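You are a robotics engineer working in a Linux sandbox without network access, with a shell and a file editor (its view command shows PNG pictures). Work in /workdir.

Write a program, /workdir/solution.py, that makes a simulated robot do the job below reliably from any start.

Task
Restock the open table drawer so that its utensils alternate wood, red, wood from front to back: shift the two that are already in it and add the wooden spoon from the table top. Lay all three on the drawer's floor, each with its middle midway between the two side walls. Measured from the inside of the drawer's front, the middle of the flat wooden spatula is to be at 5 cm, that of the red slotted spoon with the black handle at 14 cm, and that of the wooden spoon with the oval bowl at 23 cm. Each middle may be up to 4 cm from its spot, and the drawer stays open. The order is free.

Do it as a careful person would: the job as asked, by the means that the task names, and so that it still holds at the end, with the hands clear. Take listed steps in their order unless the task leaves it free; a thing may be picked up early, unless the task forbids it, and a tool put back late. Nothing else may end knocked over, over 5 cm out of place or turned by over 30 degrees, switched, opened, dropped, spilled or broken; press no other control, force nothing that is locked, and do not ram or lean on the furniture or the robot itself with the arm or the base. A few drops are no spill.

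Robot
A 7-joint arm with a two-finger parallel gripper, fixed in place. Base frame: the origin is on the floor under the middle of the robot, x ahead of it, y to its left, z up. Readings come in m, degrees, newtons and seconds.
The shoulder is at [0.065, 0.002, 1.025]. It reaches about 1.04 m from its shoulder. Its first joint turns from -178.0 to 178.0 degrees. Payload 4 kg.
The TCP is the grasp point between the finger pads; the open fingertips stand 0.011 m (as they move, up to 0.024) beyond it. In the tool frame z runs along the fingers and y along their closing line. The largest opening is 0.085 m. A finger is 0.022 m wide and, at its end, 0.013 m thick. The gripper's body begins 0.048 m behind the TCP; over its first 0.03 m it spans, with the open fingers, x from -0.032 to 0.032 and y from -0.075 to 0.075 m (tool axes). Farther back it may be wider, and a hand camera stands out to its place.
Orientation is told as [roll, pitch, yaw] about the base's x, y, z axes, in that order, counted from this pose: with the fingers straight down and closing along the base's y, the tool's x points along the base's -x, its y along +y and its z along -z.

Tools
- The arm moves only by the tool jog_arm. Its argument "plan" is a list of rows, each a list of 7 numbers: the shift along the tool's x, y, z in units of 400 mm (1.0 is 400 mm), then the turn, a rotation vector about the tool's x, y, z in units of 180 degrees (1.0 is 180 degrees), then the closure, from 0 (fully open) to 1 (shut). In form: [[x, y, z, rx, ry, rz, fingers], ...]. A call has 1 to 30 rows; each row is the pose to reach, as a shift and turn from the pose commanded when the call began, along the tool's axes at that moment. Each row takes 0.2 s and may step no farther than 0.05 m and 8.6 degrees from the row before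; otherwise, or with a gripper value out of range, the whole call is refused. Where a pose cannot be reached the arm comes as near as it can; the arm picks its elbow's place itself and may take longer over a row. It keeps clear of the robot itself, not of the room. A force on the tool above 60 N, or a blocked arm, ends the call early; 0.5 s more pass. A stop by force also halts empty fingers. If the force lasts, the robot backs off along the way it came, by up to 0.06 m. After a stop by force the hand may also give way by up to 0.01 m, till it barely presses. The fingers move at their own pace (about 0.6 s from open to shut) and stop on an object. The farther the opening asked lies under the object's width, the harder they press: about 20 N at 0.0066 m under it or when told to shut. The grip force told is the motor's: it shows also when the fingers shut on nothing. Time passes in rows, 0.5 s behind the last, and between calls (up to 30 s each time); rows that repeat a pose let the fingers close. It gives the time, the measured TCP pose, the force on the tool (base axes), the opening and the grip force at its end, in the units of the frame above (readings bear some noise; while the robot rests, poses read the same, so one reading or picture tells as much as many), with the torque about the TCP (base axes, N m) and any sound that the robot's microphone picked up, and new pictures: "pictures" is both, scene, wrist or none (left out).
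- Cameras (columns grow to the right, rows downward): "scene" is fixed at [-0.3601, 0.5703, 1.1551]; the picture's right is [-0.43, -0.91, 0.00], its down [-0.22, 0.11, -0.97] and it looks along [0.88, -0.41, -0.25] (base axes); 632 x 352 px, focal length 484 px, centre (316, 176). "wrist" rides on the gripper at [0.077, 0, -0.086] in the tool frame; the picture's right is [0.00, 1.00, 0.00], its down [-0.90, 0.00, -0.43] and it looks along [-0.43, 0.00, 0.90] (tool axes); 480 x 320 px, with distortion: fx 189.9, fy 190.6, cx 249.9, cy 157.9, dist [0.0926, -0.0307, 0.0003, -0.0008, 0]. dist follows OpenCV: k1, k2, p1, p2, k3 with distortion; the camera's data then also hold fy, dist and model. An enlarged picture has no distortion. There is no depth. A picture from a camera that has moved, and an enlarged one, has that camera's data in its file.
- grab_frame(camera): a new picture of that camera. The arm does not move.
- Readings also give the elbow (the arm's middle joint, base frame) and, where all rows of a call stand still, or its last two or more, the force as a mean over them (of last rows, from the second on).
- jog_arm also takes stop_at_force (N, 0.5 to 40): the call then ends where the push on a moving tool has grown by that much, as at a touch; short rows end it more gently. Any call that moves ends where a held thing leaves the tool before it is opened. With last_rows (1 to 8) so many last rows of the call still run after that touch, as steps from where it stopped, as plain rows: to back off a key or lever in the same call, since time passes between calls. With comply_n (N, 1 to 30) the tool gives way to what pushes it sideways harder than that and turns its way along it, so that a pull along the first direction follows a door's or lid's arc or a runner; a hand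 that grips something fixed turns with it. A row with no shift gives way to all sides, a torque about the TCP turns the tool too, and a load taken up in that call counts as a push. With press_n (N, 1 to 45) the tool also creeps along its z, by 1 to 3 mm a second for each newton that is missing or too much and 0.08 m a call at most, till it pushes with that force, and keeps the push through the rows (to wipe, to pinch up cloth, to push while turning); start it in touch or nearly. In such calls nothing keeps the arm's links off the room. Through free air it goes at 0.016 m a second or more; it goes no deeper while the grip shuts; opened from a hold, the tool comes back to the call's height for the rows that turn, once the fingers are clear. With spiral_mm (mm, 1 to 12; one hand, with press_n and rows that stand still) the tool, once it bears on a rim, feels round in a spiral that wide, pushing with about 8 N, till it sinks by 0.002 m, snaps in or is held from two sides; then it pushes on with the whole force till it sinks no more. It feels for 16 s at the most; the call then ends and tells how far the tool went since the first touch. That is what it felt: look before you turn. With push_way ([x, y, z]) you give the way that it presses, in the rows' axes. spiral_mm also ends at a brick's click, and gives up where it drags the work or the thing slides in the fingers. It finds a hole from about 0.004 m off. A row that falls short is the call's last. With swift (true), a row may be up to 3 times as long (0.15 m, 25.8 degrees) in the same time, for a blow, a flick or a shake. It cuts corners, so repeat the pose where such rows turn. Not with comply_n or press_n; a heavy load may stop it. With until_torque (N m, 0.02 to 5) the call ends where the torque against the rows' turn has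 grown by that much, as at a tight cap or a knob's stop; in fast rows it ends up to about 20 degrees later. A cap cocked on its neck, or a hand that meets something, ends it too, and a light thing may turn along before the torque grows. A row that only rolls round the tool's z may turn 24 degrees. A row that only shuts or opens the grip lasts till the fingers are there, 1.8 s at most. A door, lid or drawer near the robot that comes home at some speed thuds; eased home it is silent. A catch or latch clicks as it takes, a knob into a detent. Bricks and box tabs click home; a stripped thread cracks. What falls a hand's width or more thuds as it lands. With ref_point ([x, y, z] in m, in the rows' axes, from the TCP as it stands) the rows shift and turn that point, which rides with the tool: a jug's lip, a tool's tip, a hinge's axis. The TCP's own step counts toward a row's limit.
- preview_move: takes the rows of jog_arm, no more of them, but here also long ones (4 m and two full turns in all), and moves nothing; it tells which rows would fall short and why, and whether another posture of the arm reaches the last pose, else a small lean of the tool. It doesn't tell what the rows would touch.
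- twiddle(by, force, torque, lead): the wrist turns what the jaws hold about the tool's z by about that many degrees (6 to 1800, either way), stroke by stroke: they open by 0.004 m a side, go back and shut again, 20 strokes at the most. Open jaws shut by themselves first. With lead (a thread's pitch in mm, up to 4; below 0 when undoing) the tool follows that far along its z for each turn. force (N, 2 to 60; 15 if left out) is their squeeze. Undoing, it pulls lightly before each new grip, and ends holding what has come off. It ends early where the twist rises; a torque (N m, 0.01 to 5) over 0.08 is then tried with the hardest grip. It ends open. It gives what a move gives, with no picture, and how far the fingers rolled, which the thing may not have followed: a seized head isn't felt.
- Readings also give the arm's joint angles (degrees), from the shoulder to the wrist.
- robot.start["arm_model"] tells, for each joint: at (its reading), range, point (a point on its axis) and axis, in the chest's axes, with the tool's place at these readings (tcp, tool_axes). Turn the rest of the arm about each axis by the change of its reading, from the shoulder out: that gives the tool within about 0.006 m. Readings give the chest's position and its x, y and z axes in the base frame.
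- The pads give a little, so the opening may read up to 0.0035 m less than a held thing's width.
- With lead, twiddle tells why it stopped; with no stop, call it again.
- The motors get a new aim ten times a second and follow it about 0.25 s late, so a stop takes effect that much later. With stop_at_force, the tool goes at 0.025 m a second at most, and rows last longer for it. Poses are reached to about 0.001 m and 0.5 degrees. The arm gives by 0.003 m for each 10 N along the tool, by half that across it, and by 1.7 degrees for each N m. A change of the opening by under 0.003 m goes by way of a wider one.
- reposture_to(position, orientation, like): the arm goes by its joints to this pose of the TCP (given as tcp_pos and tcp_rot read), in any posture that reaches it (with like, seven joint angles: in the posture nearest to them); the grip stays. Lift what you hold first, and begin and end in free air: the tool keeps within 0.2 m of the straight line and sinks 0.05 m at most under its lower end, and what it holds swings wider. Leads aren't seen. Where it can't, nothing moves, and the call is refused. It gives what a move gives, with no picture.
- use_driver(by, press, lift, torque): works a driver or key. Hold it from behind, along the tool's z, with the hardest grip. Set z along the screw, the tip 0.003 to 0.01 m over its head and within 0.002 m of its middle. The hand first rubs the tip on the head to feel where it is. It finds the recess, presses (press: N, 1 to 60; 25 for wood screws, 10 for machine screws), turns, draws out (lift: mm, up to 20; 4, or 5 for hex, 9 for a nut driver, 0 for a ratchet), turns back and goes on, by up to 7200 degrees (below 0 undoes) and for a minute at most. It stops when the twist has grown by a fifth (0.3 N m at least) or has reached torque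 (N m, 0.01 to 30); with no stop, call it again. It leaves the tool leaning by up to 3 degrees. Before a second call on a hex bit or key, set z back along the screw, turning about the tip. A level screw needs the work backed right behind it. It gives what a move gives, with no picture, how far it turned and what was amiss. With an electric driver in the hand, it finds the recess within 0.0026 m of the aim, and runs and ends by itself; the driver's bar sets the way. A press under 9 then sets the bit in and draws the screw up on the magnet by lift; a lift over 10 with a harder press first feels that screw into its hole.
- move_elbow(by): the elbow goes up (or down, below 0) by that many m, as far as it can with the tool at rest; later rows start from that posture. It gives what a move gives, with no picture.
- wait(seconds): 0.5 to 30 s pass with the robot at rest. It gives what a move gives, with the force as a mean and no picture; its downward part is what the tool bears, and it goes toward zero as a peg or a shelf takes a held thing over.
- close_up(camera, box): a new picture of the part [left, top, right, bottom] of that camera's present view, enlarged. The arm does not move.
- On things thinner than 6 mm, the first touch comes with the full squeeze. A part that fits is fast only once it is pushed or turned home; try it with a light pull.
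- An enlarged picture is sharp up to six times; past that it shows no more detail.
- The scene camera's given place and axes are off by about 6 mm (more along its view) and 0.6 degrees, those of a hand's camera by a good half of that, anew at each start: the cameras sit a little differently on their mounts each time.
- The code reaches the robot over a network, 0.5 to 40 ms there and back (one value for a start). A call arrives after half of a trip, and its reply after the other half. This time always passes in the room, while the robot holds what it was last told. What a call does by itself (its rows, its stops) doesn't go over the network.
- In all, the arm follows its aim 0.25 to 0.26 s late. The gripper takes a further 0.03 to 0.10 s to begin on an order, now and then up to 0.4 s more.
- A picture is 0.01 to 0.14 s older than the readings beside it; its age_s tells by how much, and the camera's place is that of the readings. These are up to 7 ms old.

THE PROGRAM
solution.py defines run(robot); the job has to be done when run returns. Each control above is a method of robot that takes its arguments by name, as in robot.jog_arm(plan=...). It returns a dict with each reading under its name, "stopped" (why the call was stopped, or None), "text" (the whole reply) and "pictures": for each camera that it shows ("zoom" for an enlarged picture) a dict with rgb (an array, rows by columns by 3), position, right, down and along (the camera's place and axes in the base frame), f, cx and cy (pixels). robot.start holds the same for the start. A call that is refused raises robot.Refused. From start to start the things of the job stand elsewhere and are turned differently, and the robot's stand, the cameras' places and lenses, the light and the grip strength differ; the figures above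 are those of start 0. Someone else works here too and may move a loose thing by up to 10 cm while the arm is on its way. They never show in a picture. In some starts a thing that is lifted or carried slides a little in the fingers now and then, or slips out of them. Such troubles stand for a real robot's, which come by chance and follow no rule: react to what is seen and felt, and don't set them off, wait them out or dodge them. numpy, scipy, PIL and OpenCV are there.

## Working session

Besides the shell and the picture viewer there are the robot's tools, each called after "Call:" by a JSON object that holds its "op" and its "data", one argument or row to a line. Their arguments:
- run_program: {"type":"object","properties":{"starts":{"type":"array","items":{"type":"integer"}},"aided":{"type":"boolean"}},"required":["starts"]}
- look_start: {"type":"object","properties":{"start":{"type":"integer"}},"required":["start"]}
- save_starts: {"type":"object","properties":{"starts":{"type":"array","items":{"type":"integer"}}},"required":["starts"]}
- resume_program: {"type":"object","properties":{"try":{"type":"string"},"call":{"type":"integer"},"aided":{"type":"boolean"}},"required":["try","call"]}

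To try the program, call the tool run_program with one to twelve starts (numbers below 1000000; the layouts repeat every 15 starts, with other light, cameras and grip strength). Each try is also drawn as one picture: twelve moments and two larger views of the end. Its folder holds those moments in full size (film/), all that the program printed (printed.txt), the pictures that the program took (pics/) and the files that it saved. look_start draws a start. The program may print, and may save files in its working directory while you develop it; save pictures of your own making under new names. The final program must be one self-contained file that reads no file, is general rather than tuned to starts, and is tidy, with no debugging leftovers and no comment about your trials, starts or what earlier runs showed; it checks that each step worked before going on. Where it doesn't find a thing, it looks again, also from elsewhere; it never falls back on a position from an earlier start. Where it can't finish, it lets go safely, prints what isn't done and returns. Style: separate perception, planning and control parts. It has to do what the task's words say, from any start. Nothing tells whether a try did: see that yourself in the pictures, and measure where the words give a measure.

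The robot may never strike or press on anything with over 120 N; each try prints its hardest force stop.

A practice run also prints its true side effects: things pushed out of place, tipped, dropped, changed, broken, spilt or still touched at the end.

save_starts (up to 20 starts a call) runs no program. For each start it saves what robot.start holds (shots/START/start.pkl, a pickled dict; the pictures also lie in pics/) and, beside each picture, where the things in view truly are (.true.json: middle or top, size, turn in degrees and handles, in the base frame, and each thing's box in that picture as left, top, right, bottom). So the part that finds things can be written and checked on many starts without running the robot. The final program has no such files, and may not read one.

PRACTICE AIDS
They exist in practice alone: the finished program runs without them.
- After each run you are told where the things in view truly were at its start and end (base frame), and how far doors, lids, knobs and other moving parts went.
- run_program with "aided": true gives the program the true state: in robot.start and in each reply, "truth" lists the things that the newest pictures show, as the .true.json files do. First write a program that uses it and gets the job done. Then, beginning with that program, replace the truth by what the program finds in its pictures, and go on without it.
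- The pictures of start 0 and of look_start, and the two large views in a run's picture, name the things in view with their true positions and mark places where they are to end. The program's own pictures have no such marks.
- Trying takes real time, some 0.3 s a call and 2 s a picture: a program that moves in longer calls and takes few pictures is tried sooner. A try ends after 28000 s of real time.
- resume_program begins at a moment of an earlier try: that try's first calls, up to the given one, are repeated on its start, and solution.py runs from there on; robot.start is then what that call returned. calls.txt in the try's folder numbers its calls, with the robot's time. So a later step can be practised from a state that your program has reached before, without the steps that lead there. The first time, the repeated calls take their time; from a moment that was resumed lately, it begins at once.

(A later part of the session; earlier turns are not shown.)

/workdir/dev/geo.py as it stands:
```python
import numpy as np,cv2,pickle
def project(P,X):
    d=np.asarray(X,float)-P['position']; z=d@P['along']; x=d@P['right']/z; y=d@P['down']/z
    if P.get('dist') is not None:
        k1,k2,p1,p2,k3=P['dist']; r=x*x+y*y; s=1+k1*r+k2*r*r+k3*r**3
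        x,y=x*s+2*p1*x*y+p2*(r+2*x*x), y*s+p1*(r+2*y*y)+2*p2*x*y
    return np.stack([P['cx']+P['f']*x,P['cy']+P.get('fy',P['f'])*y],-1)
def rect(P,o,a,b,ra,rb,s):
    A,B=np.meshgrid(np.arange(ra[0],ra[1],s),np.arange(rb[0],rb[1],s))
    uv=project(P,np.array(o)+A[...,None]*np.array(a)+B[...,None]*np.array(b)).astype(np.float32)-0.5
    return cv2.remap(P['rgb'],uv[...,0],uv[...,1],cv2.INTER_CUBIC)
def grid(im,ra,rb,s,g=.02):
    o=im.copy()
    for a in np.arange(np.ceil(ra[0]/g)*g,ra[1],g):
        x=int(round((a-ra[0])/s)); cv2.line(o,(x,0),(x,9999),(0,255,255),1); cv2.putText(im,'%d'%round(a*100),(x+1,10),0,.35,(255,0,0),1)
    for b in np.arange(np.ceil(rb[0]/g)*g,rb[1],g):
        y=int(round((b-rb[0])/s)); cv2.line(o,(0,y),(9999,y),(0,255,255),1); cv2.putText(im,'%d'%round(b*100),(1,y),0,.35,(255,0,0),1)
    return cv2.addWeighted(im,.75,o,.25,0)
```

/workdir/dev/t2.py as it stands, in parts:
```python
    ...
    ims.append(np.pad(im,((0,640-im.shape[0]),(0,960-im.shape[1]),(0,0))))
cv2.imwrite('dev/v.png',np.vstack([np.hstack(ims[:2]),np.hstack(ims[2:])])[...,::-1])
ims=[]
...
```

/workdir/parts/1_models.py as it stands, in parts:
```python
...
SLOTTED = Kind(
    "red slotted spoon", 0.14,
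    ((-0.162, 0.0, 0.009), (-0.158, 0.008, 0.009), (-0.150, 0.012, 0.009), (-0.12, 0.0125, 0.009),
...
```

Call:
{"op": "run_program", "data": {
  "starts": [16,17,18,19,20,22,23,24,25,26,28,29],
  "aided": true
}}

```text
start 16: the program ran to its end; ended at 424 s after 166 calls; force stops 0; side effects: wooden spoon on the floor; wooden spoon was dropped, not set down; picture: runs/007_start16/film.png
truly, at the start (base frame, m): wooden spatula middle [0.587, 0.241, 0.759], turned -135.0 degrees; spoon drawer top [0.635, 0.192, 0.754], turned -135.0 degrees; slotted spoon middle [0.682, 0.143, 0.765], turned -143.0 degrees; wooden spoon middle [0.634, -0.178, 0.919], turned -135.0 degrees; worn chopping board middle [0.634, -0.178, 0.906], turned -138.0 degrees; non-slip mat middle [0.74, -0.12, 0.901], turned -130.0 degrees; third table drawer middle [0.42, -0.406, 0.782], slid to 0.0 (shut 0.0, open 0.33)
truly, at the end (base frame, m): wooden spatula middle [0.533, 0.295, 0.759], turned -135.0 degrees; spoon drawer top [0.635, 0.192, 0.754], turned -135.0 degrees; slotted spoon middle [0.6, 0.216, 0.765], turned -124.0 degrees; second table drawer middle [0.593, 0.234, 0.782], slid to 0.33 (shut 0.0, open 0.33)
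truly, parts that move: third table drawer slides from 0 (shut) to 330 (open) mm: 0 at the start, 0 to 0 on the way, 0 at the end; second table drawer slides from 0 (shut) to 330 (open) mm: 330 at the start, 330 to 330 on the way, 330 at the end
SETBACK stopped in row 4: the held thing left the tool; the commanded pose is now the measured one [ 0.131 -0.009  0.812] [0.3, -0.5, 0.1]
MOVED Lying(kind=Kind(name='wooden spatula', spot=0.05, profile=((-0.1485, 0.0, 0.006), (-0.146, 0.0055, 0.006), (-0.14, 0.0085, 0.006), (-0.125, 0.0085, 0.006), (-0.113, 0.0057, 0.006), (0.074, 0.0052, 0.006), (0.079, 0.007, 0.006), (0.089, 0.017, 0
SETBACK moved [ 0.13  -0.009  0.829] [0.2, -0.3, 0.0]
SETBACK stopped in row 10: the held thing left the tool; the commanded pose is now the measured one [ 0.109 -0.008  0.814] [0.0, 0.2, 0.0]
NO PLAN

start 17: the program ran to its end; ended at 216 s after 90 calls; force stops 0; side effects: none; picture: runs/007_start17/film.png
truly, at the start (base frame, m): wooden spatula middle [0.445, 0.311, 0.759], turned -135.0 degrees; spoon drawer top [0.494, 0.263, 0.754], turned -135.0 degrees; slotted spoon middle [0.567, 0.194, 0.765], turned 14.0 degrees; wooden spoon middle [0.493, -0.107, 0.919], turned -135.0 degrees
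truly, at the end (base frame, m): wooden spatula middle [0.389, 0.366, 0.759], turned -137.0 degrees; spoon drawer top [0.494, 0.263, 0.754], turned -135.0 degrees; slotted spoon middle [0.451, 0.307, 0.765], turned 45.0 degrees; wooden spoon middle [0.513, 0.245, 0.761], turned -134.0 degrees; second table drawer middle [0.452, 0.305, 0.782], slid to 0.33 (shut 0.0, open 0.33)
truly, parts that move: second table drawer slides from 0 (shut) to 330 (open) mm: 330 at the start, 330 to 330 on the way, 330 at the end; third table drawer slides from 0 (shut) to 330 (open) mm: 0 at the start, 0 to 0 on the way, 0 at the end
DONE

start 18: the program ran to its end; ended at 204 s after 83 calls; force stops 0; side effects: none; picture: runs/007_start18/film.png
truly, at the start (base frame, m): wooden spatula middle [0.395, 0.535, 0.759], turned -90.0 degrees; spoon drawer top [0.463, 0.535, 0.754], turned -90.0 degrees; slotted spoon middle [0.55, 0.551, 0.765], turned -105.0 degrees; wooden spoon middle [0.724, 0.273, 0.919], turned -90.0 degrees
truly, at the end (base frame, m): wooden spatula middle [0.318, 0.534, 0.759], turned -90.0 degrees; spoon drawer top [0.463, 0.535, 0.754], turned -90.0 degrees; slotted spoon middle [0.402, 0.534, 0.765], turned -90.0 degrees; wooden spoon middle [0.489, 0.533, 0.761], turned -90.0 degrees; second table drawer middle [0.404, 0.535, 0.782], slid to 0.33 (shut 0.0, open 0.33)
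truly, parts that move: second table drawer slides from 0 (shut) to 330 (open) mm: 330 at the start, 330 to 330 on the way, 330 at the end; third table drawer slides from 0 (shut) to 330 (open) mm: 0 at the start, 0 to 0 on the way, 0 at the end
DONE

start 19: the program ran to its end; ended at 198 s after 83 calls; force stops 0; side effects: none; picture: runs/007_start19/film.png
truly, at the start (base frame, m): wooden spatula middle [0.685, -0.245, 0.759], turned -180.0 degrees; spoon drawer top [0.685, -0.313, 0.754], turned -180.0 degrees; slotted spoon middle [0.672, -0.378, 0.765], turned -166.0 degrees; wooden spoon middle [0.423, -0.574, 0.919], turned 180.0 degrees
truly, at the end (base frame, m): wooden spatula middle [0.684, -0.17, 0.759], turned 180.0 degrees; spoon drawer top [0.685, -0.313, 0.754], turned -180.0 degrees; slotted spoon middle [0.685, -0.253, 0.765], turned -180.0 degrees; wooden spoon middle [0.683, -0.341, 0.761], turned 180.0 degrees; second table drawer middle [0.685, -0.254, 0.782], slid to 0.33 (shut 0.0, open 0.33)
truly, parts that move: second table drawer slides from 0 (shut) to 330 (open) mm: 330 at the start, 330 to 330 on the way, 330 at the end; third table drawer slides from 0 (shut) to 330 (open) mm: 0 at the start, 0 to 0 on the way, 0 at the end
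DONE

start 20: the program ran to its end; ended at 236 s after 99 calls; force stops 0; side effects: none; picture: runs/007_start20/film.png
truly, at the start (base frame, m): wooden spatula middle [0.293, 0.545, 0.759], turned -72.0 degrees; spoon drawer top [0.363, 0.535, 0.754], turned -90.0 degrees; slotted spoon middle [0.465, 0.516, 0.765], turned -76.0 degrees; wooden spoon middle [0.624, 0.273, 0.919], turned -90.0 degrees; second table drawer middle [0.304, 0.535, 0.782], slid to 0.33 (shut 0.0, open 0.33)
truly, at the end (base frame, m): wooden spatula middle [0.221, 0.536, 0.759], turned -90.0 degrees; spoon drawer top [0.363, 0.535, 0.754], turned -90.0 degrees; slotted spoon middle [0.302, 0.535, 0.765], turned -91.0 degrees; wooden spoon middle [0.392, 0.536, 0.761], turned -90.0 degrees; second table drawer middle [0.304, 0.535, 0.782], slid to 0.33 (shut 0.0, open 0.33)
truly, parts that move: second table drawer slides from 0 (shut) to 330 (open) mm: 330 at the start, 330 to 330 on the way, 330 at the end; third table drawer slides from 0 (shut) to 330 (open) mm: 0 at the start, 0 to 0 on the way, 0 at the end
MOVED Lying(kind=Kind(name='wooden spatula', spot=0.05, profile=((-0.1485, 0.0, 0.006), (-0.146, 0.0055, 0.006), (-0.14, 0.0085, 0.006), (-0.125, 0.0085, 0.006), (-0.113, 0.0057, 0.006), (0.074, 0.0052, 0.006), (0.079, 0.007, 0.006), (0.089, 0.017, 0
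SETBACK moved [ 0.133 -0.     0.828] [-0.7, -0.3, 0.5]
DONE

start 22: the program ran to its end; ended at 196 s after 83 calls; force stops 0; side effects: none; picture: runs/007_start22/film.png
truly, at the start (base frame, m): wooden spatula middle [0.551, 0.276, 0.759], turned -135.0 degrees; spoon drawer top [0.6, 0.228, 0.754], turned -135.0 degrees; slotted spoon middle [0.602, 0.178, 0.765], turned -145.0 degrees; wooden spoon middle [0.599, -0.142, 0.919], turned -135.0 degrees; worn chopping board middle [0.599, -0.142, 0.906], turned -138.0 degrees; non-slip mat middle [0.704, -0.085, 0.901], turned -130.0 degrees; third table drawer middle [0.384, -0.37, 0.782], slid to 0.0 (shut 0.0, open 0.33)
truly, at the end (base frame, m): wooden spatula middle [0.5, 0.329, 0.759], turned -135.0 degrees; spoon drawer top [0.6, 0.228, 0.754], turned -135.0 degrees; slotted spoon middle [0.558, 0.271, 0.765], turned -135.0 degrees; wooden spoon middle [0.619, 0.208, 0.761], turned -135.0 degrees; second table drawer middle [0.558, 0.27, 0.782], slid to 0.33 (shut 0.0, open 0.33)
truly, parts that move: third table drawer slides from 0 (shut) to 330 (open) mm: 0 at the start, 0 to 0 on the way, 0 at the end; second table drawer slides from 0 (shut) to 330 (open) mm: 330 at the start, 330 to 330 on the way, 330 at the end
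DONE

start 23: the program ran to its end; ended at 210 s after 88 calls; force stops 0; side effects: none; picture: runs/007_start23/film.png
truly, at the start (base frame, m): wooden spatula middle [0.587, 0.311, 0.759], turned -135.0 degrees; spoon drawer top [0.635, 0.263, 0.754], turned -135.0 degrees; slotted spoon middle [0.713, 0.207, 0.765], turned -145.0 degrees; wooden spoon middle [0.634, -0.107, 0.919], turned -135.0 degrees
truly, at the end (base frame, m): wooden spatula middle [0.535, 0.364, 0.759], turned -135.0 degrees; spoon drawer top [0.635, 0.263, 0.754], turned -135.0 degrees; slotted spoon middle [0.593, 0.307, 0.765], turned -135.0 degrees; wooden spoon middle [0.656, 0.243, 0.761], turned -135.0 degrees; second table drawer middle [0.593, 0.305, 0.782], slid to 0.33 (shut 0.0, open 0.33)
truly, parts that move: second table drawer slides from 0 (shut) to 330 (open) mm: 330 at the start, 330 to 330 on the way, 330 at the end; third table drawer slides from 0 (shut) to 330 (open) mm: 0 at the start, 0 to 0 on the way, 0 at the end
DONE

start 24: the program ran to its end; ended at 204 s after 83 calls; force stops 0; side effects: none; picture: runs/007_start24/film.png
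truly, at the start (base frame, m): wooden spatula middle [0.395, 0.435, 0.759], turned -90.0 degrees; spoon drawer top [0.463, 0.435, 0.754], turned -90.0 degrees; slotted spoon middle [0.57, 0.458, 0.765], turned 113.0 degrees; wooden spoon middle [0.724, 0.173, 0.919], turned -90.0 degrees
truly, at the end (base frame, m): wooden spatula middle [0.32, 0.434, 0.759], turned -90.0 degrees; spoon drawer top [0.463, 0.435, 0.754], turned -90.0 degrees; slotted spoon middle [0.401, 0.435, 0.765], turned 90.0 degrees; wooden spoon middle [0.49, 0.434, 0.761], turned -90.0 degrees; second table drawer middle [0.404, 0.435, 0.782], slid to 0.33 (shut 0.0, open 0.33)
truly, parts that move: second table drawer slides from 0 (shut) to 330 (open) mm: 330 at the start, 330 to 330 on the way, 330 at the end; third table drawer slides from 0 (shut) to 330 (open) mm: 0 at the start, 0 to 0 on the way, 0 at the end
DONE

start 25: the program ran to its end; ended at 309 s after 102 calls; force stops 0; side effects: none; picture: runs/007_start25/film.png
truly, at the start (base frame, m): wooden spatula middle [0.495, 0.235, 0.759], turned -90.0 degrees; spoon drawer top [0.563, 0.235, 0.754], turned -90.0 degrees; slotted spoon middle [0.646, 0.258, 0.765], turned 63.0 degrees; wooden spoon middle [0.824, -0.027, 0.919], turned -90.0 degrees; worn chopping board middle [0.824, -0.027, 0.906], turned -93.0 degrees
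truly, at the end (base frame, m): wooden spatula middle [0.42, 0.235, 0.759], turned -90.0 degrees; spoon drawer top [0.563, 0.235, 0.754], turned -90.0 degrees; slotted spoon middle [0.503, 0.234, 0.765], turned 90.0 degrees; wooden spoon middle [0.593, 0.236, 0.761], turned -89.0 degrees; second table drawer middle [0.504, 0.235, 0.782], slid to 0.33 (shut 0.0, open 0.33)
truly, parts that move: second table drawer slides from 0 (shut) to 330 (open) mm: 330 at the start, 330 to 330 on the way, 330 at the end; third table drawer slides from 0 (shut) to 330 (open) mm: 0 at the start, 0 to 0 on the way, 0 at the end
DONE

start 26: the program ran to its end; ended at 230 s after 100 calls; force stops 0; side effects: none; picture: runs/007_start26/film.png
truly, at the start (base frame, m): wooden spatula middle [0.587, 0.241, 0.759], turned -135.0 degrees; spoon drawer top [0.635, 0.192, 0.754], turned -135.0 degrees; slotted spoon middle [0.689, 0.151, 0.765], turned 23.0 degrees; wooden spoon middle [0.634, -0.178, 0.919], turned -135.0 degrees; worn chopping board middle [0.634, -0.178, 0.906], turned -138.0 degrees
truly, at the end (base frame, m): wooden spatula middle [0.533, 0.294, 0.759], turned -135.0 degrees; spoon drawer top [0.635, 0.192, 0.754], turned -135.0 degrees; slotted spoon middle [0.592, 0.235, 0.765], turned 45.0 degrees; wooden spoon middle [0.655, 0.173, 0.761], turned -135.0 degrees; second table drawer middle [0.593, 0.234, 0.782], slid to 0.33 (shut 0.0, open 0.33)
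truly, parts that move: second table drawer slides from 0 (shut) to 330 (open) mm: 330 at the start, 330 to 330 on the way, 330 at the end; third table drawer slides from 0 (shut) to 330 (open) mm: 0 at the start, 0 to 0 on the way, 0 at the end
SETBACK stopped in row 4: the held thing left the tool; the commanded pose is now the measured one [ 0.128 -0.01   0.813] [-0.1, -0.1, -0.2]
DONE

start 28: the program ran to its end; ended at 308 s after 151 calls; force stops 0; side effects: none; picture: runs/007_start28/film.png
truly, at the start (base frame, m): wooden spatula middle [0.445, 0.385, 0.759], turned -90.0 degrees; spoon drawer top [0.513, 0.385, 0.754], turned -90.0 degrees; slotted spoon middle [0.615, 0.399, 0.765], turned -71.0 degrees; wooden spoon middle [0.774, 0.123, 0.919], turned -90.0 degrees; worn chopping board middle [0.774, 0.123, 0.906], turned -93.0 degrees; non-slip mat middle [0.808, 0.238, 0.901], turned -85.0 degrees
truly, at the end (base frame, m): wooden spatula middle [0.37, 0.384, 0.759], turned -91.0 degrees; spoon drawer top [0.513, 0.385, 0.754], turned -90.0 degrees; slotted spoon middle [0.453, 0.387, 0.765], turned -90.0 degrees; wooden spoon middle [0.54, 0.384, 0.761], turned -90.0 degrees; second table drawer middle [0.454, 0.385, 0.782], slid to 0.33 (shut 0.0, open 0.33)
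truly, parts that move: second table drawer slides from 0 (shut) to 330 (open) mm: 330 at the start, 330 to 330 on the way, 330 at the end; third table drawer slides from 0 (shut) to 330 (open) mm: 0 at the start, 0 to 0 on the way, 0 at the end
SETBACK stopped in row 7: the held thing left the tool; the commanded pose is now the measured one [0.147 0.052 0.81 ] [-1.2, 1.0, -0.4]
SETBACK stopped in row 4: the held thing left the tool; the commanded pose is now the measured one [ 0.458 -0.271  0.971] [0.8, -0.4, 0.1]
SETBACK stopped in row 8: the held thing left the tool; the commanded pose is now the measured one [ 0.406 -0.27   0.98 ] [-0.4, 0.4, 1.0]
DONE

start 29: the program ran to its end; ended at 315 s after 170 calls; force stops 0; side effects: none; picture: runs/007_start29/film.png
truly, at the start (base frame, m): wooden spatula middle [0.145, 0.585, 0.759], turned -90.0 degrees; spoon drawer top [0.213, 0.585, 0.754], turned -90.0 degrees; slotted spoon middle [0.276, 0.623, 0.765], turned 111.0 degrees; wooden spoon middle [0.474, 0.323, 0.919], turned -90.0 degrees
truly, at the end (base frame, m): wooden spatula middle [0.068, 0.584, 0.759], turned -90.0 degrees; spoon drawer top [0.213, 0.585, 0.754], turned -90.0 degrees; slotted spoon middle [0.153, 0.585, 0.765], turned 90.0 degrees; wooden spoon middle [0.24, 0.597, 0.761], turned -90.0 degrees; second table drawer middle [0.154, 0.585, 0.782], slid to 0.33 (shut 0.0, open 0.33)
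truly, parts that move: second table drawer slides from 0 (shut) to 330 (open) mm: 330 at the start, 330 to 330 on the way, 330 at the end; third table drawer slides from 0 (shut) to 330 (open) mm: 0 at the start, 0 to 0 on the way, 0 at the end
SETBACK stopped in row 6: the held thing left the tool; the commanded pose is now the measured one [ 0.438 -0.273  0.974] [0.2, 0.1, 0.2]
SETBACK stopped in row 4: the held thing left the tool; the commanded pose is now the measured one [ 0.448 -0.268  0.97 ] [-0.2, -0.9, -0.3]
SETBACK stopped in row 11: the held thing left the tool; the commanded pose is now the measured one [ 0.394 -0.222  0.98 ] [-0.6, 0.4, -0.5]
SETBACK stopped in row 6: the held thing left the tool; the commanded pose is now the measured one [ 0.393 -0.231  0.979] [-0.5, -0.3, 0.3]
DONE
```

```bash
cd /workdir; for s in 16 29 28 20; do echo == $s; grep -v -e '^swing' -e '^refused' -e '^MOVED' runs/007_start$s/dbg.txt | sed -e 's/wooden //g; s/red slotted spoon/slot/; s/; the commanded pose is now the measured one//; s/ z0.754//g' | sed -E 's/([0-9]\.[0-9]{4})[0-9]+/\1/g' | cut -c1-150 | grep -v -e '^grasp touch' -e '^rake None' -e '^rake touch' | head -34; done
```

```text
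== 16
T 20.3 ['spatula 0.131 0.001 -90', 'slot 0.268 -0.001 -98', 'spoon 0.461 -0.262 -90 z0.911']
transfer 0 0.6300 [[0.0, 0.0, -1.0], [0.131, -0.009, 0.778]] [[-0.342, -0.0, -0.94], [0.066, -0.01, 0.786]]
grip 0.0117 0.0107 [1.1, 0.2, 0.2]
SETBACK stopped in row 4: the held thing left the tool [ 0.131 -0.009  0.812] [0.3, -0.5, 0.1]
T 52.6 ['spatula 0.131 0.001 -90', 'slot 0.268 -0.001 -98', 'spoon 0.461 -0.262 -90 z0.911']
transfer 0 0.5381 [[0.0, 0.0, -1.0], [0.131, -0.009, 0.778]] [[-0.342, -0.0, -0.94], [0.066, -0.01, 0.786]]
SETBACK moved [ 0.13  -0.009  0.829] [0.2, -0.3, 0.0]
T 82.0 ['spatula 0.186 0.007 -81', 'slot 0.268 -0.001 -98', 'spoon 0.461 -0.262 -90 z0.911']
transfer 0 0.5542 [[0.0, 0.0, -1.0], [0.187, -0.003, 0.778]] [[-0.342, -0.0, -0.94], [0.066, -0.01, 0.786]]
grip 0.0117 0.0107 [0.5, 0.0, 0.4]
SETBACK stopped in row 10: the held thing left the tool [ 0.109 -0.008  0.814] [0.0, 0.2, 0.0]
T 120.4 ['spatula 0.114 0.004 -86', 'slot 0.276 -0.003 -95', 'spoon 0.461 -0.262 -90 z0.911']
transfer 0 0.5646 [[0.0, 0.0, -1.0], [0.115, -0.006, 0.778]] [[-0.342, -0.0, -0.94], [0.066, -0.01, 0.786]]
grip 0.0116 0.0107 [0.1, -0.6, -0.4]
place left -0.0003 0.0116
T 162.6 ['spatula 0.055 0.001 -90', 'slot 0.276 -0.003 -95', 'spoon 0.461 -0.262 -90 z0.911']
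rake 0 2.0632 0.055 [[0.743, -0.0, -0.669], [0.301, 0.022, 0.775]] [[0.342, -0.0, -0.94], [0.171, 0.022, 0.776]]
T 200.6 ['spatula 0.055 0.001 -90', 'slot 0.158 -0.008 -79', 'spoon 0.461 -0.262 -90 z0.911']
rake 0 94.0092 0.055 [[0.259, 0.0, -0.966], [0.489, -0.272, 0.933]] [[0.259, 0.0, -0.966], [0.377, -0.272, 0.933]]
T 259.9 ['spatula 0.055 0.001 -90', 'slot 0.158 -0.008 -79', 'spoon 0.364 -0.260 -90 z0.911']
rake 0 124.9155 0.055 [[0.259, 0.0, -0.966], [0.392, -0.27, 0.933]] [[0.259, 0.0, -0.966], [0.34, -0.27, 0.933]]
T 313.6 ['spatula 0.055 0.001 -90', 'slot 0.158 -0.008 -79', 'spoon 0.323 -0.259 -86 z0.911']
rake 0 116.4068 0.055 [[0.258, 0.018, -0.966], [0.352, -0.267, 0.933]] [[0.258, 0.018, -0.966], [0.299, -0.27, 0.933]]
T 367.6 ['spatula 0.055 0.001 -90', 'slot 0.158 -0.008 -79', 'spoon 0.298 -0.260 -94 z0.911']
rake 0 122.5436 0.055 [[0.258, -0.018, -0.966], [0.325, -0.272, 0.933]] [[0.258, -0.018, -0.966], [0.273, -0.268, 0.933]]
T 423.8 ['spatula 0.055 0.001 -90', 'slot 0.158 -0.008 -79', 'spoon 0.249 -0.313 80']
rake 0 1.6485 0.0 [[0.574, -0.0, -0.819], [0.267, -0.327, 0.78]] [[0.342, -0.0, -0.94], [0.17, -0.327, 0.78]]
rake 1 1.8345 0.0 [[0.656, -0.0, -0.755], [0.265, -0.327, 0.779]] [[0.342, -0.0, -0.94], [0.17, -0.327, 0.78]]
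rake 2 2.0084 0.0 [[0.707, -0.0, -0.707], [0.263, -0.327, 0.779]] [[0.342, -0.0, -0.94], [0.17, -0.327, 0.78]]
rake 3 2.1668 0.0 [[0.743, -0.0, -0.669], [0.262, -0.327, 0.778]] [[0.342, -0.0, -0.94], [0.17, -0.327, 0.78]]
rake 4 2.3132 0.0 [[0.707, -0.0, -0.707], [0.263, -0.327, 0.779]] [[0.342, -0.0, -0.94], [0.17, -0.327, 0.78]]
rake 5 2.4868 0.0 [[0.819, -0.0, -0.574], [0.259, -0.327, 0.777]] [[0.342, -0.0, -0.94], [0.17, -0.327, 0.78]]
rake 6 2.6663 0.0 [[0.866, -0.0, -0.5], [0.257, -0.327, 0.775]] [[0.342, -0.0, -0.94], [0.17, -0.327, 0.78]]
rake 7 2.8515 0.0 [[0.899, -0.0, -0.438], [0.255, -0.327, 0.774]] [[0.342, -0.0, -0.94], [0.17, -0.327, 0.78]]
== 29
T 9.4 ['spatula 0.132 0.000 -90', 'slot 0.263 0.038 111', 'spoon 0.461 -0.262 -90 z0.911']
transfer 0 0.5550 [[0.0, 0.0, -1.0], [0.132, -0.01, 0.778]] [[-0.342, -0.0, -0.94], [0.066, -0.01, 0.786]]
grip 0.0116 0.0107 [0.1, 0.9, 0.2]
place left 0.0002 0.0116
T 46.5 ['spatula 0.055 -0.001 -90', 'slot 0.263 0.038 111', 'spoon 0.461 -0.262 -90 z0.911']
rake 0 1.8550 0.055 [[0.866, -0.0, -0.5], [0.304, 0.015, 0.773]] [[0.342, -0.0, -0.94], [0.171, 0.015, 0.776]]
T 100.2 ['spatula 0.055 -0.001 -90', 'slot 0.157 0.041 83', 'spoon 0.461 -0.262 -90 z0.911']
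transfer 0 0.0920 [[0.0, 0.0, -1.0], [0.15, -0.019, 0.778]] [[0.0, 0.0, -1.0], [0.14, -0.06, 0.778]]
grip 0.0201 0.0198 [0.3, 0.1, 0.4]
place left 0.0008 0.0201
T 140.7 ['spatula 0.055 -0.001 -90', 'slot 0.140 0.000 90', 'spoon 0.461 -0.262 -90 z0.911']
transfer 0 0.6004 [[0.0, 0.0, -1.0], [0.461, -0.272, 0.935]] [[0.342, 0.0, -0.94], [0.218, -0.01, 0.786]]
grip 0.0112 0.0128 [0.6, 0.3, 0.2]
SETBACK stopped in row 6: the held thing left the tool [ 0.438 -0.273  0.974] [0.2, 0.1, 0.2]
T 169.2 ['spatula 0.055 -0.001 -90', 'slot 0.140 0.000 90', 'spoon 0.454 -0.258 -90 z0.911']
transfer 0 0.5945 [[0.0, 0.0, -1.0], [0.454, -0.268, 0.935]] [[0.342, 0.0, -0.94], [0.218, -0.01, 0.786]]
grip 0.0114 0.0128 [-0.2, -0.3, -1.1]
SETBACK stopped in row 4: the held thing left the tool [ 0.448 -0.268  0.97 ] [-0.2, -0.9, -0.3]
T 196.6 ['spatula 0.055 -0.001 -90', 'slot 0.140 0.000 90', 'spoon 0.454 -0.256 -90 z0.911']
transfer 0 0.5650 [[0.0, 0.0, -1.0], [0.454, -0.266, 0.935]] [[0.342, 0.0, -0.94], [0.218, -0.01, 0.786]]
grip 0.0111 0.0128 [0.1, 0.2, -0.3]
SETBACK stopped in row 11: the held thing left the tool [ 0.394 -0.222  0.98 ] [-0.6, 0.4, -0.5]
T 227.6 ['spatula 0.055 -0.001 -90', 'slot 0.140 0.000 90', 'spoon 0.397 -0.232 -89 z0.911']
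transfer 0 0.5316 [[0.0, 0.0, -1.0], [0.397, -0.242, 0.935]] [[0.342, 0.0, -0.94], [0.218, -0.01, 0.786]]
grip 0.0117 0.0128 [-0.9, 0.1, 0.1]
SETBACK stopped in row 6: the held thing left the tool [ 0.393 -0.231  0.979] [-0.5, -0.3, 0.3]
T 255.8 ['spatula 0.055 -0.001 -90', 'slot 0.140 0.000 90', 'spoon 0.391 -0.228 -87 z0.911']
transfer 0 0.4702 [[0.0, 0.0, -1.0], [0.392, -0.238, 0.935]] [[0.342, 0.0, -0.94], [0.218, -0.01, 0.786]]
grip 0.0112 0.0128 [-0.4, 0.1, 0.0]
place left 0.0004 0.0108
T 315.1 ['spatula 0.055 -0.001 -90', 'slot 0.140 0.000 90', 'spoon 0.227 0.012 -90']
DONE
== 28
T 11.6 ['spatula 0.132 0.000 -90', 'slot 0.302 0.014 -71', 'spoon 0.461 -0.262 -90 z0.911']
transfer 0 0.5342 [[0.0, 0.0, -1.0], [0.132, -0.01, 0.778]] [[-0.342, -0.0, -0.94], [0.066, -0.01, 0.786]]
grip 0.0114 0.0107 [-0.9, 0.5, 0.1]
place left 0.0006 0.0114
T 50.6 ['spatula 0.057 -0.001 -91', 'slot 0.302 0.014 -71', 'spoon 0.461 -0.262 -90 z0.911']
rake 0 2.0488 0.0 [[0.866, -0.0, -0.5], [0.302, 0.047, 0.775]] [[0.342, -0.0, -0.94], [0.17, 0.047, 0.78]]
T 106.6 ['spatula 0.057 -0.001 -91', 'slot 0.187 0.001 -50', 'spoon 0.461 -0.262 -90 z0.911']
transfer 0 0.1493 [[0.0, 0.0, -1.0], [0.148, 0.047, 0.778]] [[0.0, 0.0, -1.0], [0.14, 0.06, 0.778]]
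grip 0.0206 0.0198 [0.3, -1.3, -0.4]
SETBACK stopped in row 7: the held thing left the tool [0.147 0.052 0.81 ] [-1.2, 1.0, -0.4]
T 140.0 ['spatula 0.057 -0.001 -91', 'slot 0.185 0.000 -49', 'spoon 0.461 -0.262 -90 z0.911']
transfer 0 0.1475 [[0.0, 0.0, -1.0], [0.146, 0.045, 0.778]] [[0.0, 0.0, -1.0], [0.14, 0.06, 0.778]]
grip 0.0205 0.0198 [0.9, 0.2, 0.2]
place left 0.0011 0.0205
T 178.5 ['spatula 0.057 -0.001 -91', 'slot 0.140 0.002 -90', 'spoon 0.461 -0.262 -90 z0.911']
transfer 0 0.5736 [[0.174, 0.0, -0.985], [0.458, -0.272, 0.938]] [[0.342, 0.0, -0.94], [0.218, -0.01, 0.786]]
grip 0.0113 0.0128 [-0.6, 0.6, 0.0]
SETBACK stopped in row 4: the held thing left the tool [ 0.458 -0.271  0.971] [0.8, -0.4, 0.1]
T 208.4 ['spatula 0.057 -0.001 -91', 'slot 0.140 0.002 -90', 'spoon 0.463 -0.260 -90 z0.911']
transfer 0 0.5647 [[0.174, 0.0, -0.985], [0.46, -0.27, 0.938]] [[0.342, 0.0, -0.94], [0.218, -0.01, 0.786]]
grip 0.0112 0.0128 [-0.3, 0.3, -0.3]
SETBACK stopped in row 8: the held thing left the tool [ 0.406 -0.27   0.98 ] [-0.4, 0.4, 1.0]
T 240.2 ['spatula 0.057 -0.001 -91', 'slot 0.140 0.002 -90', 'spoon 0.441 -0.263 -91 z0.911']
transfer 0 0.5647 [[0.174, -0.003, -0.985], [0.438, -0.273, 0.938]] [[0.342, 0.0, -0.94], [0.218, -0.01, 0.786]]
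grip 0.0118 0.0128 [0.1, 0.3, 0.1]
place left 0.0005 0.0118
T 308.2 ['spatula 0.057 -0.001 -91', 'slot 0.140 0.002 -90', 'spoon 0.227 -0.001 -90']
DONE
== 20
T 9.2 ['spatula 0.130 0.010 -72', 'slot 0.302 -0.019 -76', 'spoon 0.461 -0.262 -90 z0.911']
transfer 0 0.5269 [[0.0, 0.0, -1.0], [0.133, 0.0, 0.778]] [[-0.342, -0.0, -0.94], [0.066, -0.01, 0.786]]
SETBACK moved [ 0.133 -0.     0.828] [-0.7, -0.3, 0.5]
T 32.5 ['spatula 0.151 0.071 -69', 'slot 0.302 -0.019 -76', 'spoon 0.461 -0.262 -90 z0.911']
transfer 0 0.5254 [[0.0, 0.0, -1.0], [0.155, 0.062, 0.778]] [[-0.342, -0.0, -0.94], [0.066, -0.01, 0.786]]
grip 0.012 0.0107 [0.4, 0.9, 0.7]
place left 0.0002 0.012
T 75.2 ['spatula 0.058 0.001 -90', 'slot 0.302 -0.019 -76', 'spoon 0.461 -0.262 -90 z0.911']
rake 0 1.7335 0.0 [[0.866, -0.0, -0.5], [0.303, 0.015, 0.775]] [[0.342, -0.0, -0.94], [0.17, 0.015, 0.78]]
T 129.6 ['spatula 0.058 0.001 -90', 'slot 0.186 -0.031 -52', 'spoon 0.461 -0.262 -90 z0.911']
transfer 0 0.1344 [[0.0, 0.0, -1.0], [0.149, 0.016, 0.778]] [[0.0, 0.0, -1.0], [0.14, 0.06, 0.778]]
grip 0.0204 0.0198 [-0.5, 0.2, 0.0]
place left 0.0005 0.0204
T 169.0 ['spatula 0.058 0.001 -90', 'slot 0.139 0.000 -91', 'spoon 0.461 -0.262 -90 z0.911']
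transfer 0 0.6098 [[0.0, 0.0, -1.0], [0.461, -0.272, 0.935]] [[0.342, 0.0, -0.94], [0.218, -0.01, 0.786]]
grip 0.0113 0.0128 [0.2, 0.2, -0.3]
place left 0.0006 0.0113
T 235.4 ['spatula 0.058 0.001 -90', 'slot 0.139 0.000 -91', 'spoon 0.229 0.001 -90']
DONE
```

View /workdir/runs/007_start16/film.png

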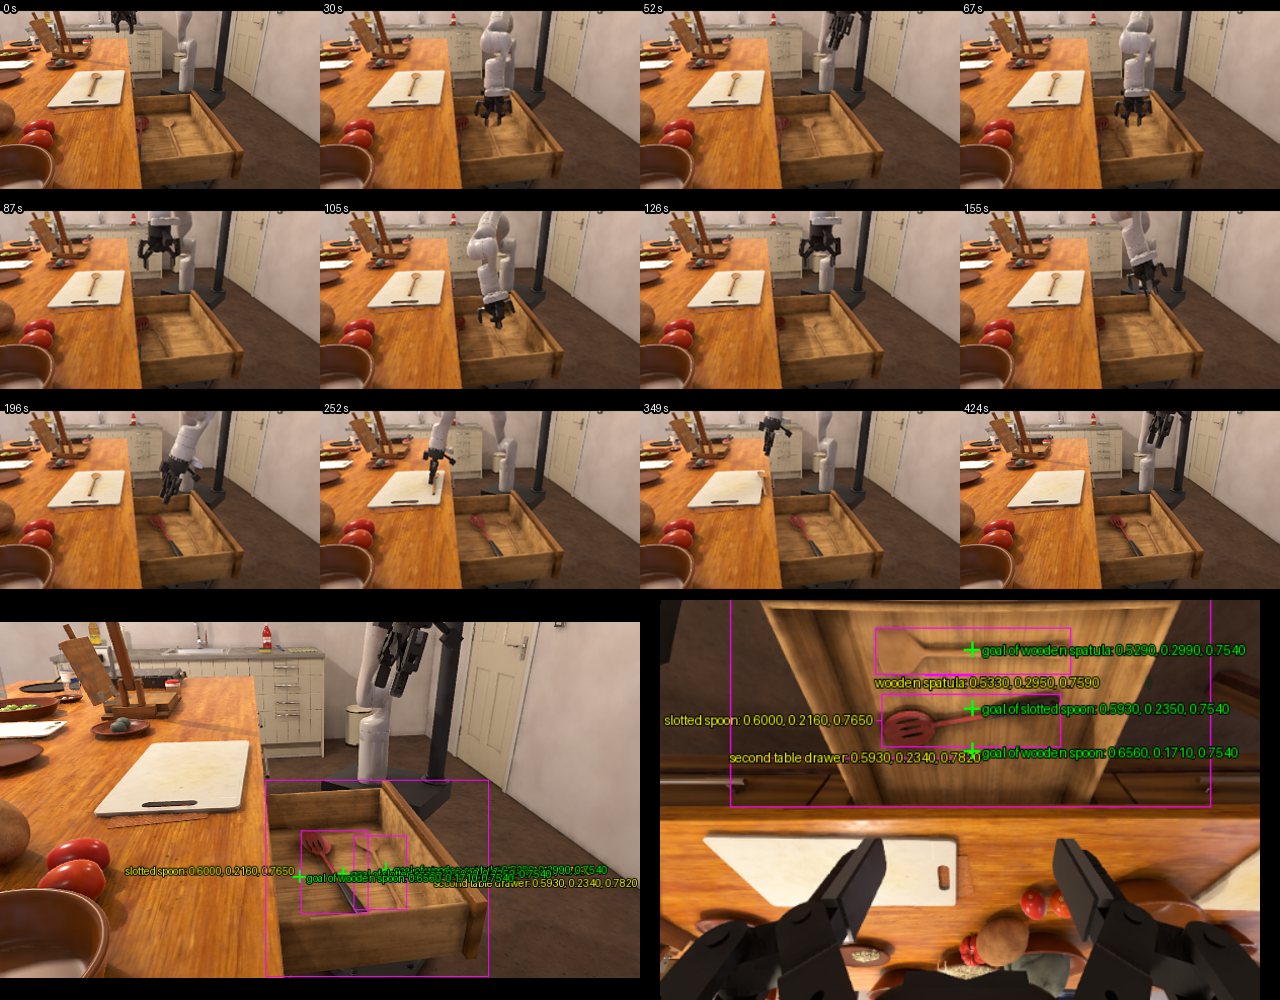

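```bash
cd /workdir; cat > dev/t3.py <<'E'
from geo import *
import glob
rows=[]
for r in ['007_start16','007_start20','007_start25','007_start29','006_start6']:
    L=pickle.load(open(f'runs/{r}/log.pkl','rb'))
    e=[e for e in L if e['tag']=='frontz'][-1]; D=e['drawer']
    im=rect(e['pic'],D[:3,3]+[0,0,.761],D[:3,1],D[:3,0],(-.235,.235),(0,.30),.0013)
    f=cv2.GaussianBlur(im.astype(np.float32),(0,0),1)+4; l=np.log(f)
    def n(a):
        lo,hi=np.percentile(a,[8,92]); m=(lo+hi)/2; return np.repeat(np.clip(128+(a-m)/(hi-lo)*150,0,255)[...,None],3,2).astype(np.uint8)
    R,G,B=f[...,0],f[...,1],f[...,2]
    rows.append(np.hstack([im,n(l[...,0]-l[...,1]),n(l[...,1]-l[...,2]),n(np.clip((R-G)/(R-B+1),0,1))]))
    print(r,e['pic']['f'],[np.round(x['pic']['position'],3).tolist() for x in L[:1]])
cv2.imwrite('dev/v.png',np.vstack(rows)[...,::-1])
E
python3 dev/t3.py
```

```text
007_start16 367.6 [[1.211, 0.63, 1.255]]
007_start20 369.9 [[-0.063, 1.184, 1.147]]
007_start25 369.9 [[0.589, -0.732, 1.165]]
007_start29 356.2 [[0.262, 1.3, 1.276]]
006_start6 357.2 [[0.107, 1.653, 1.378]]
```

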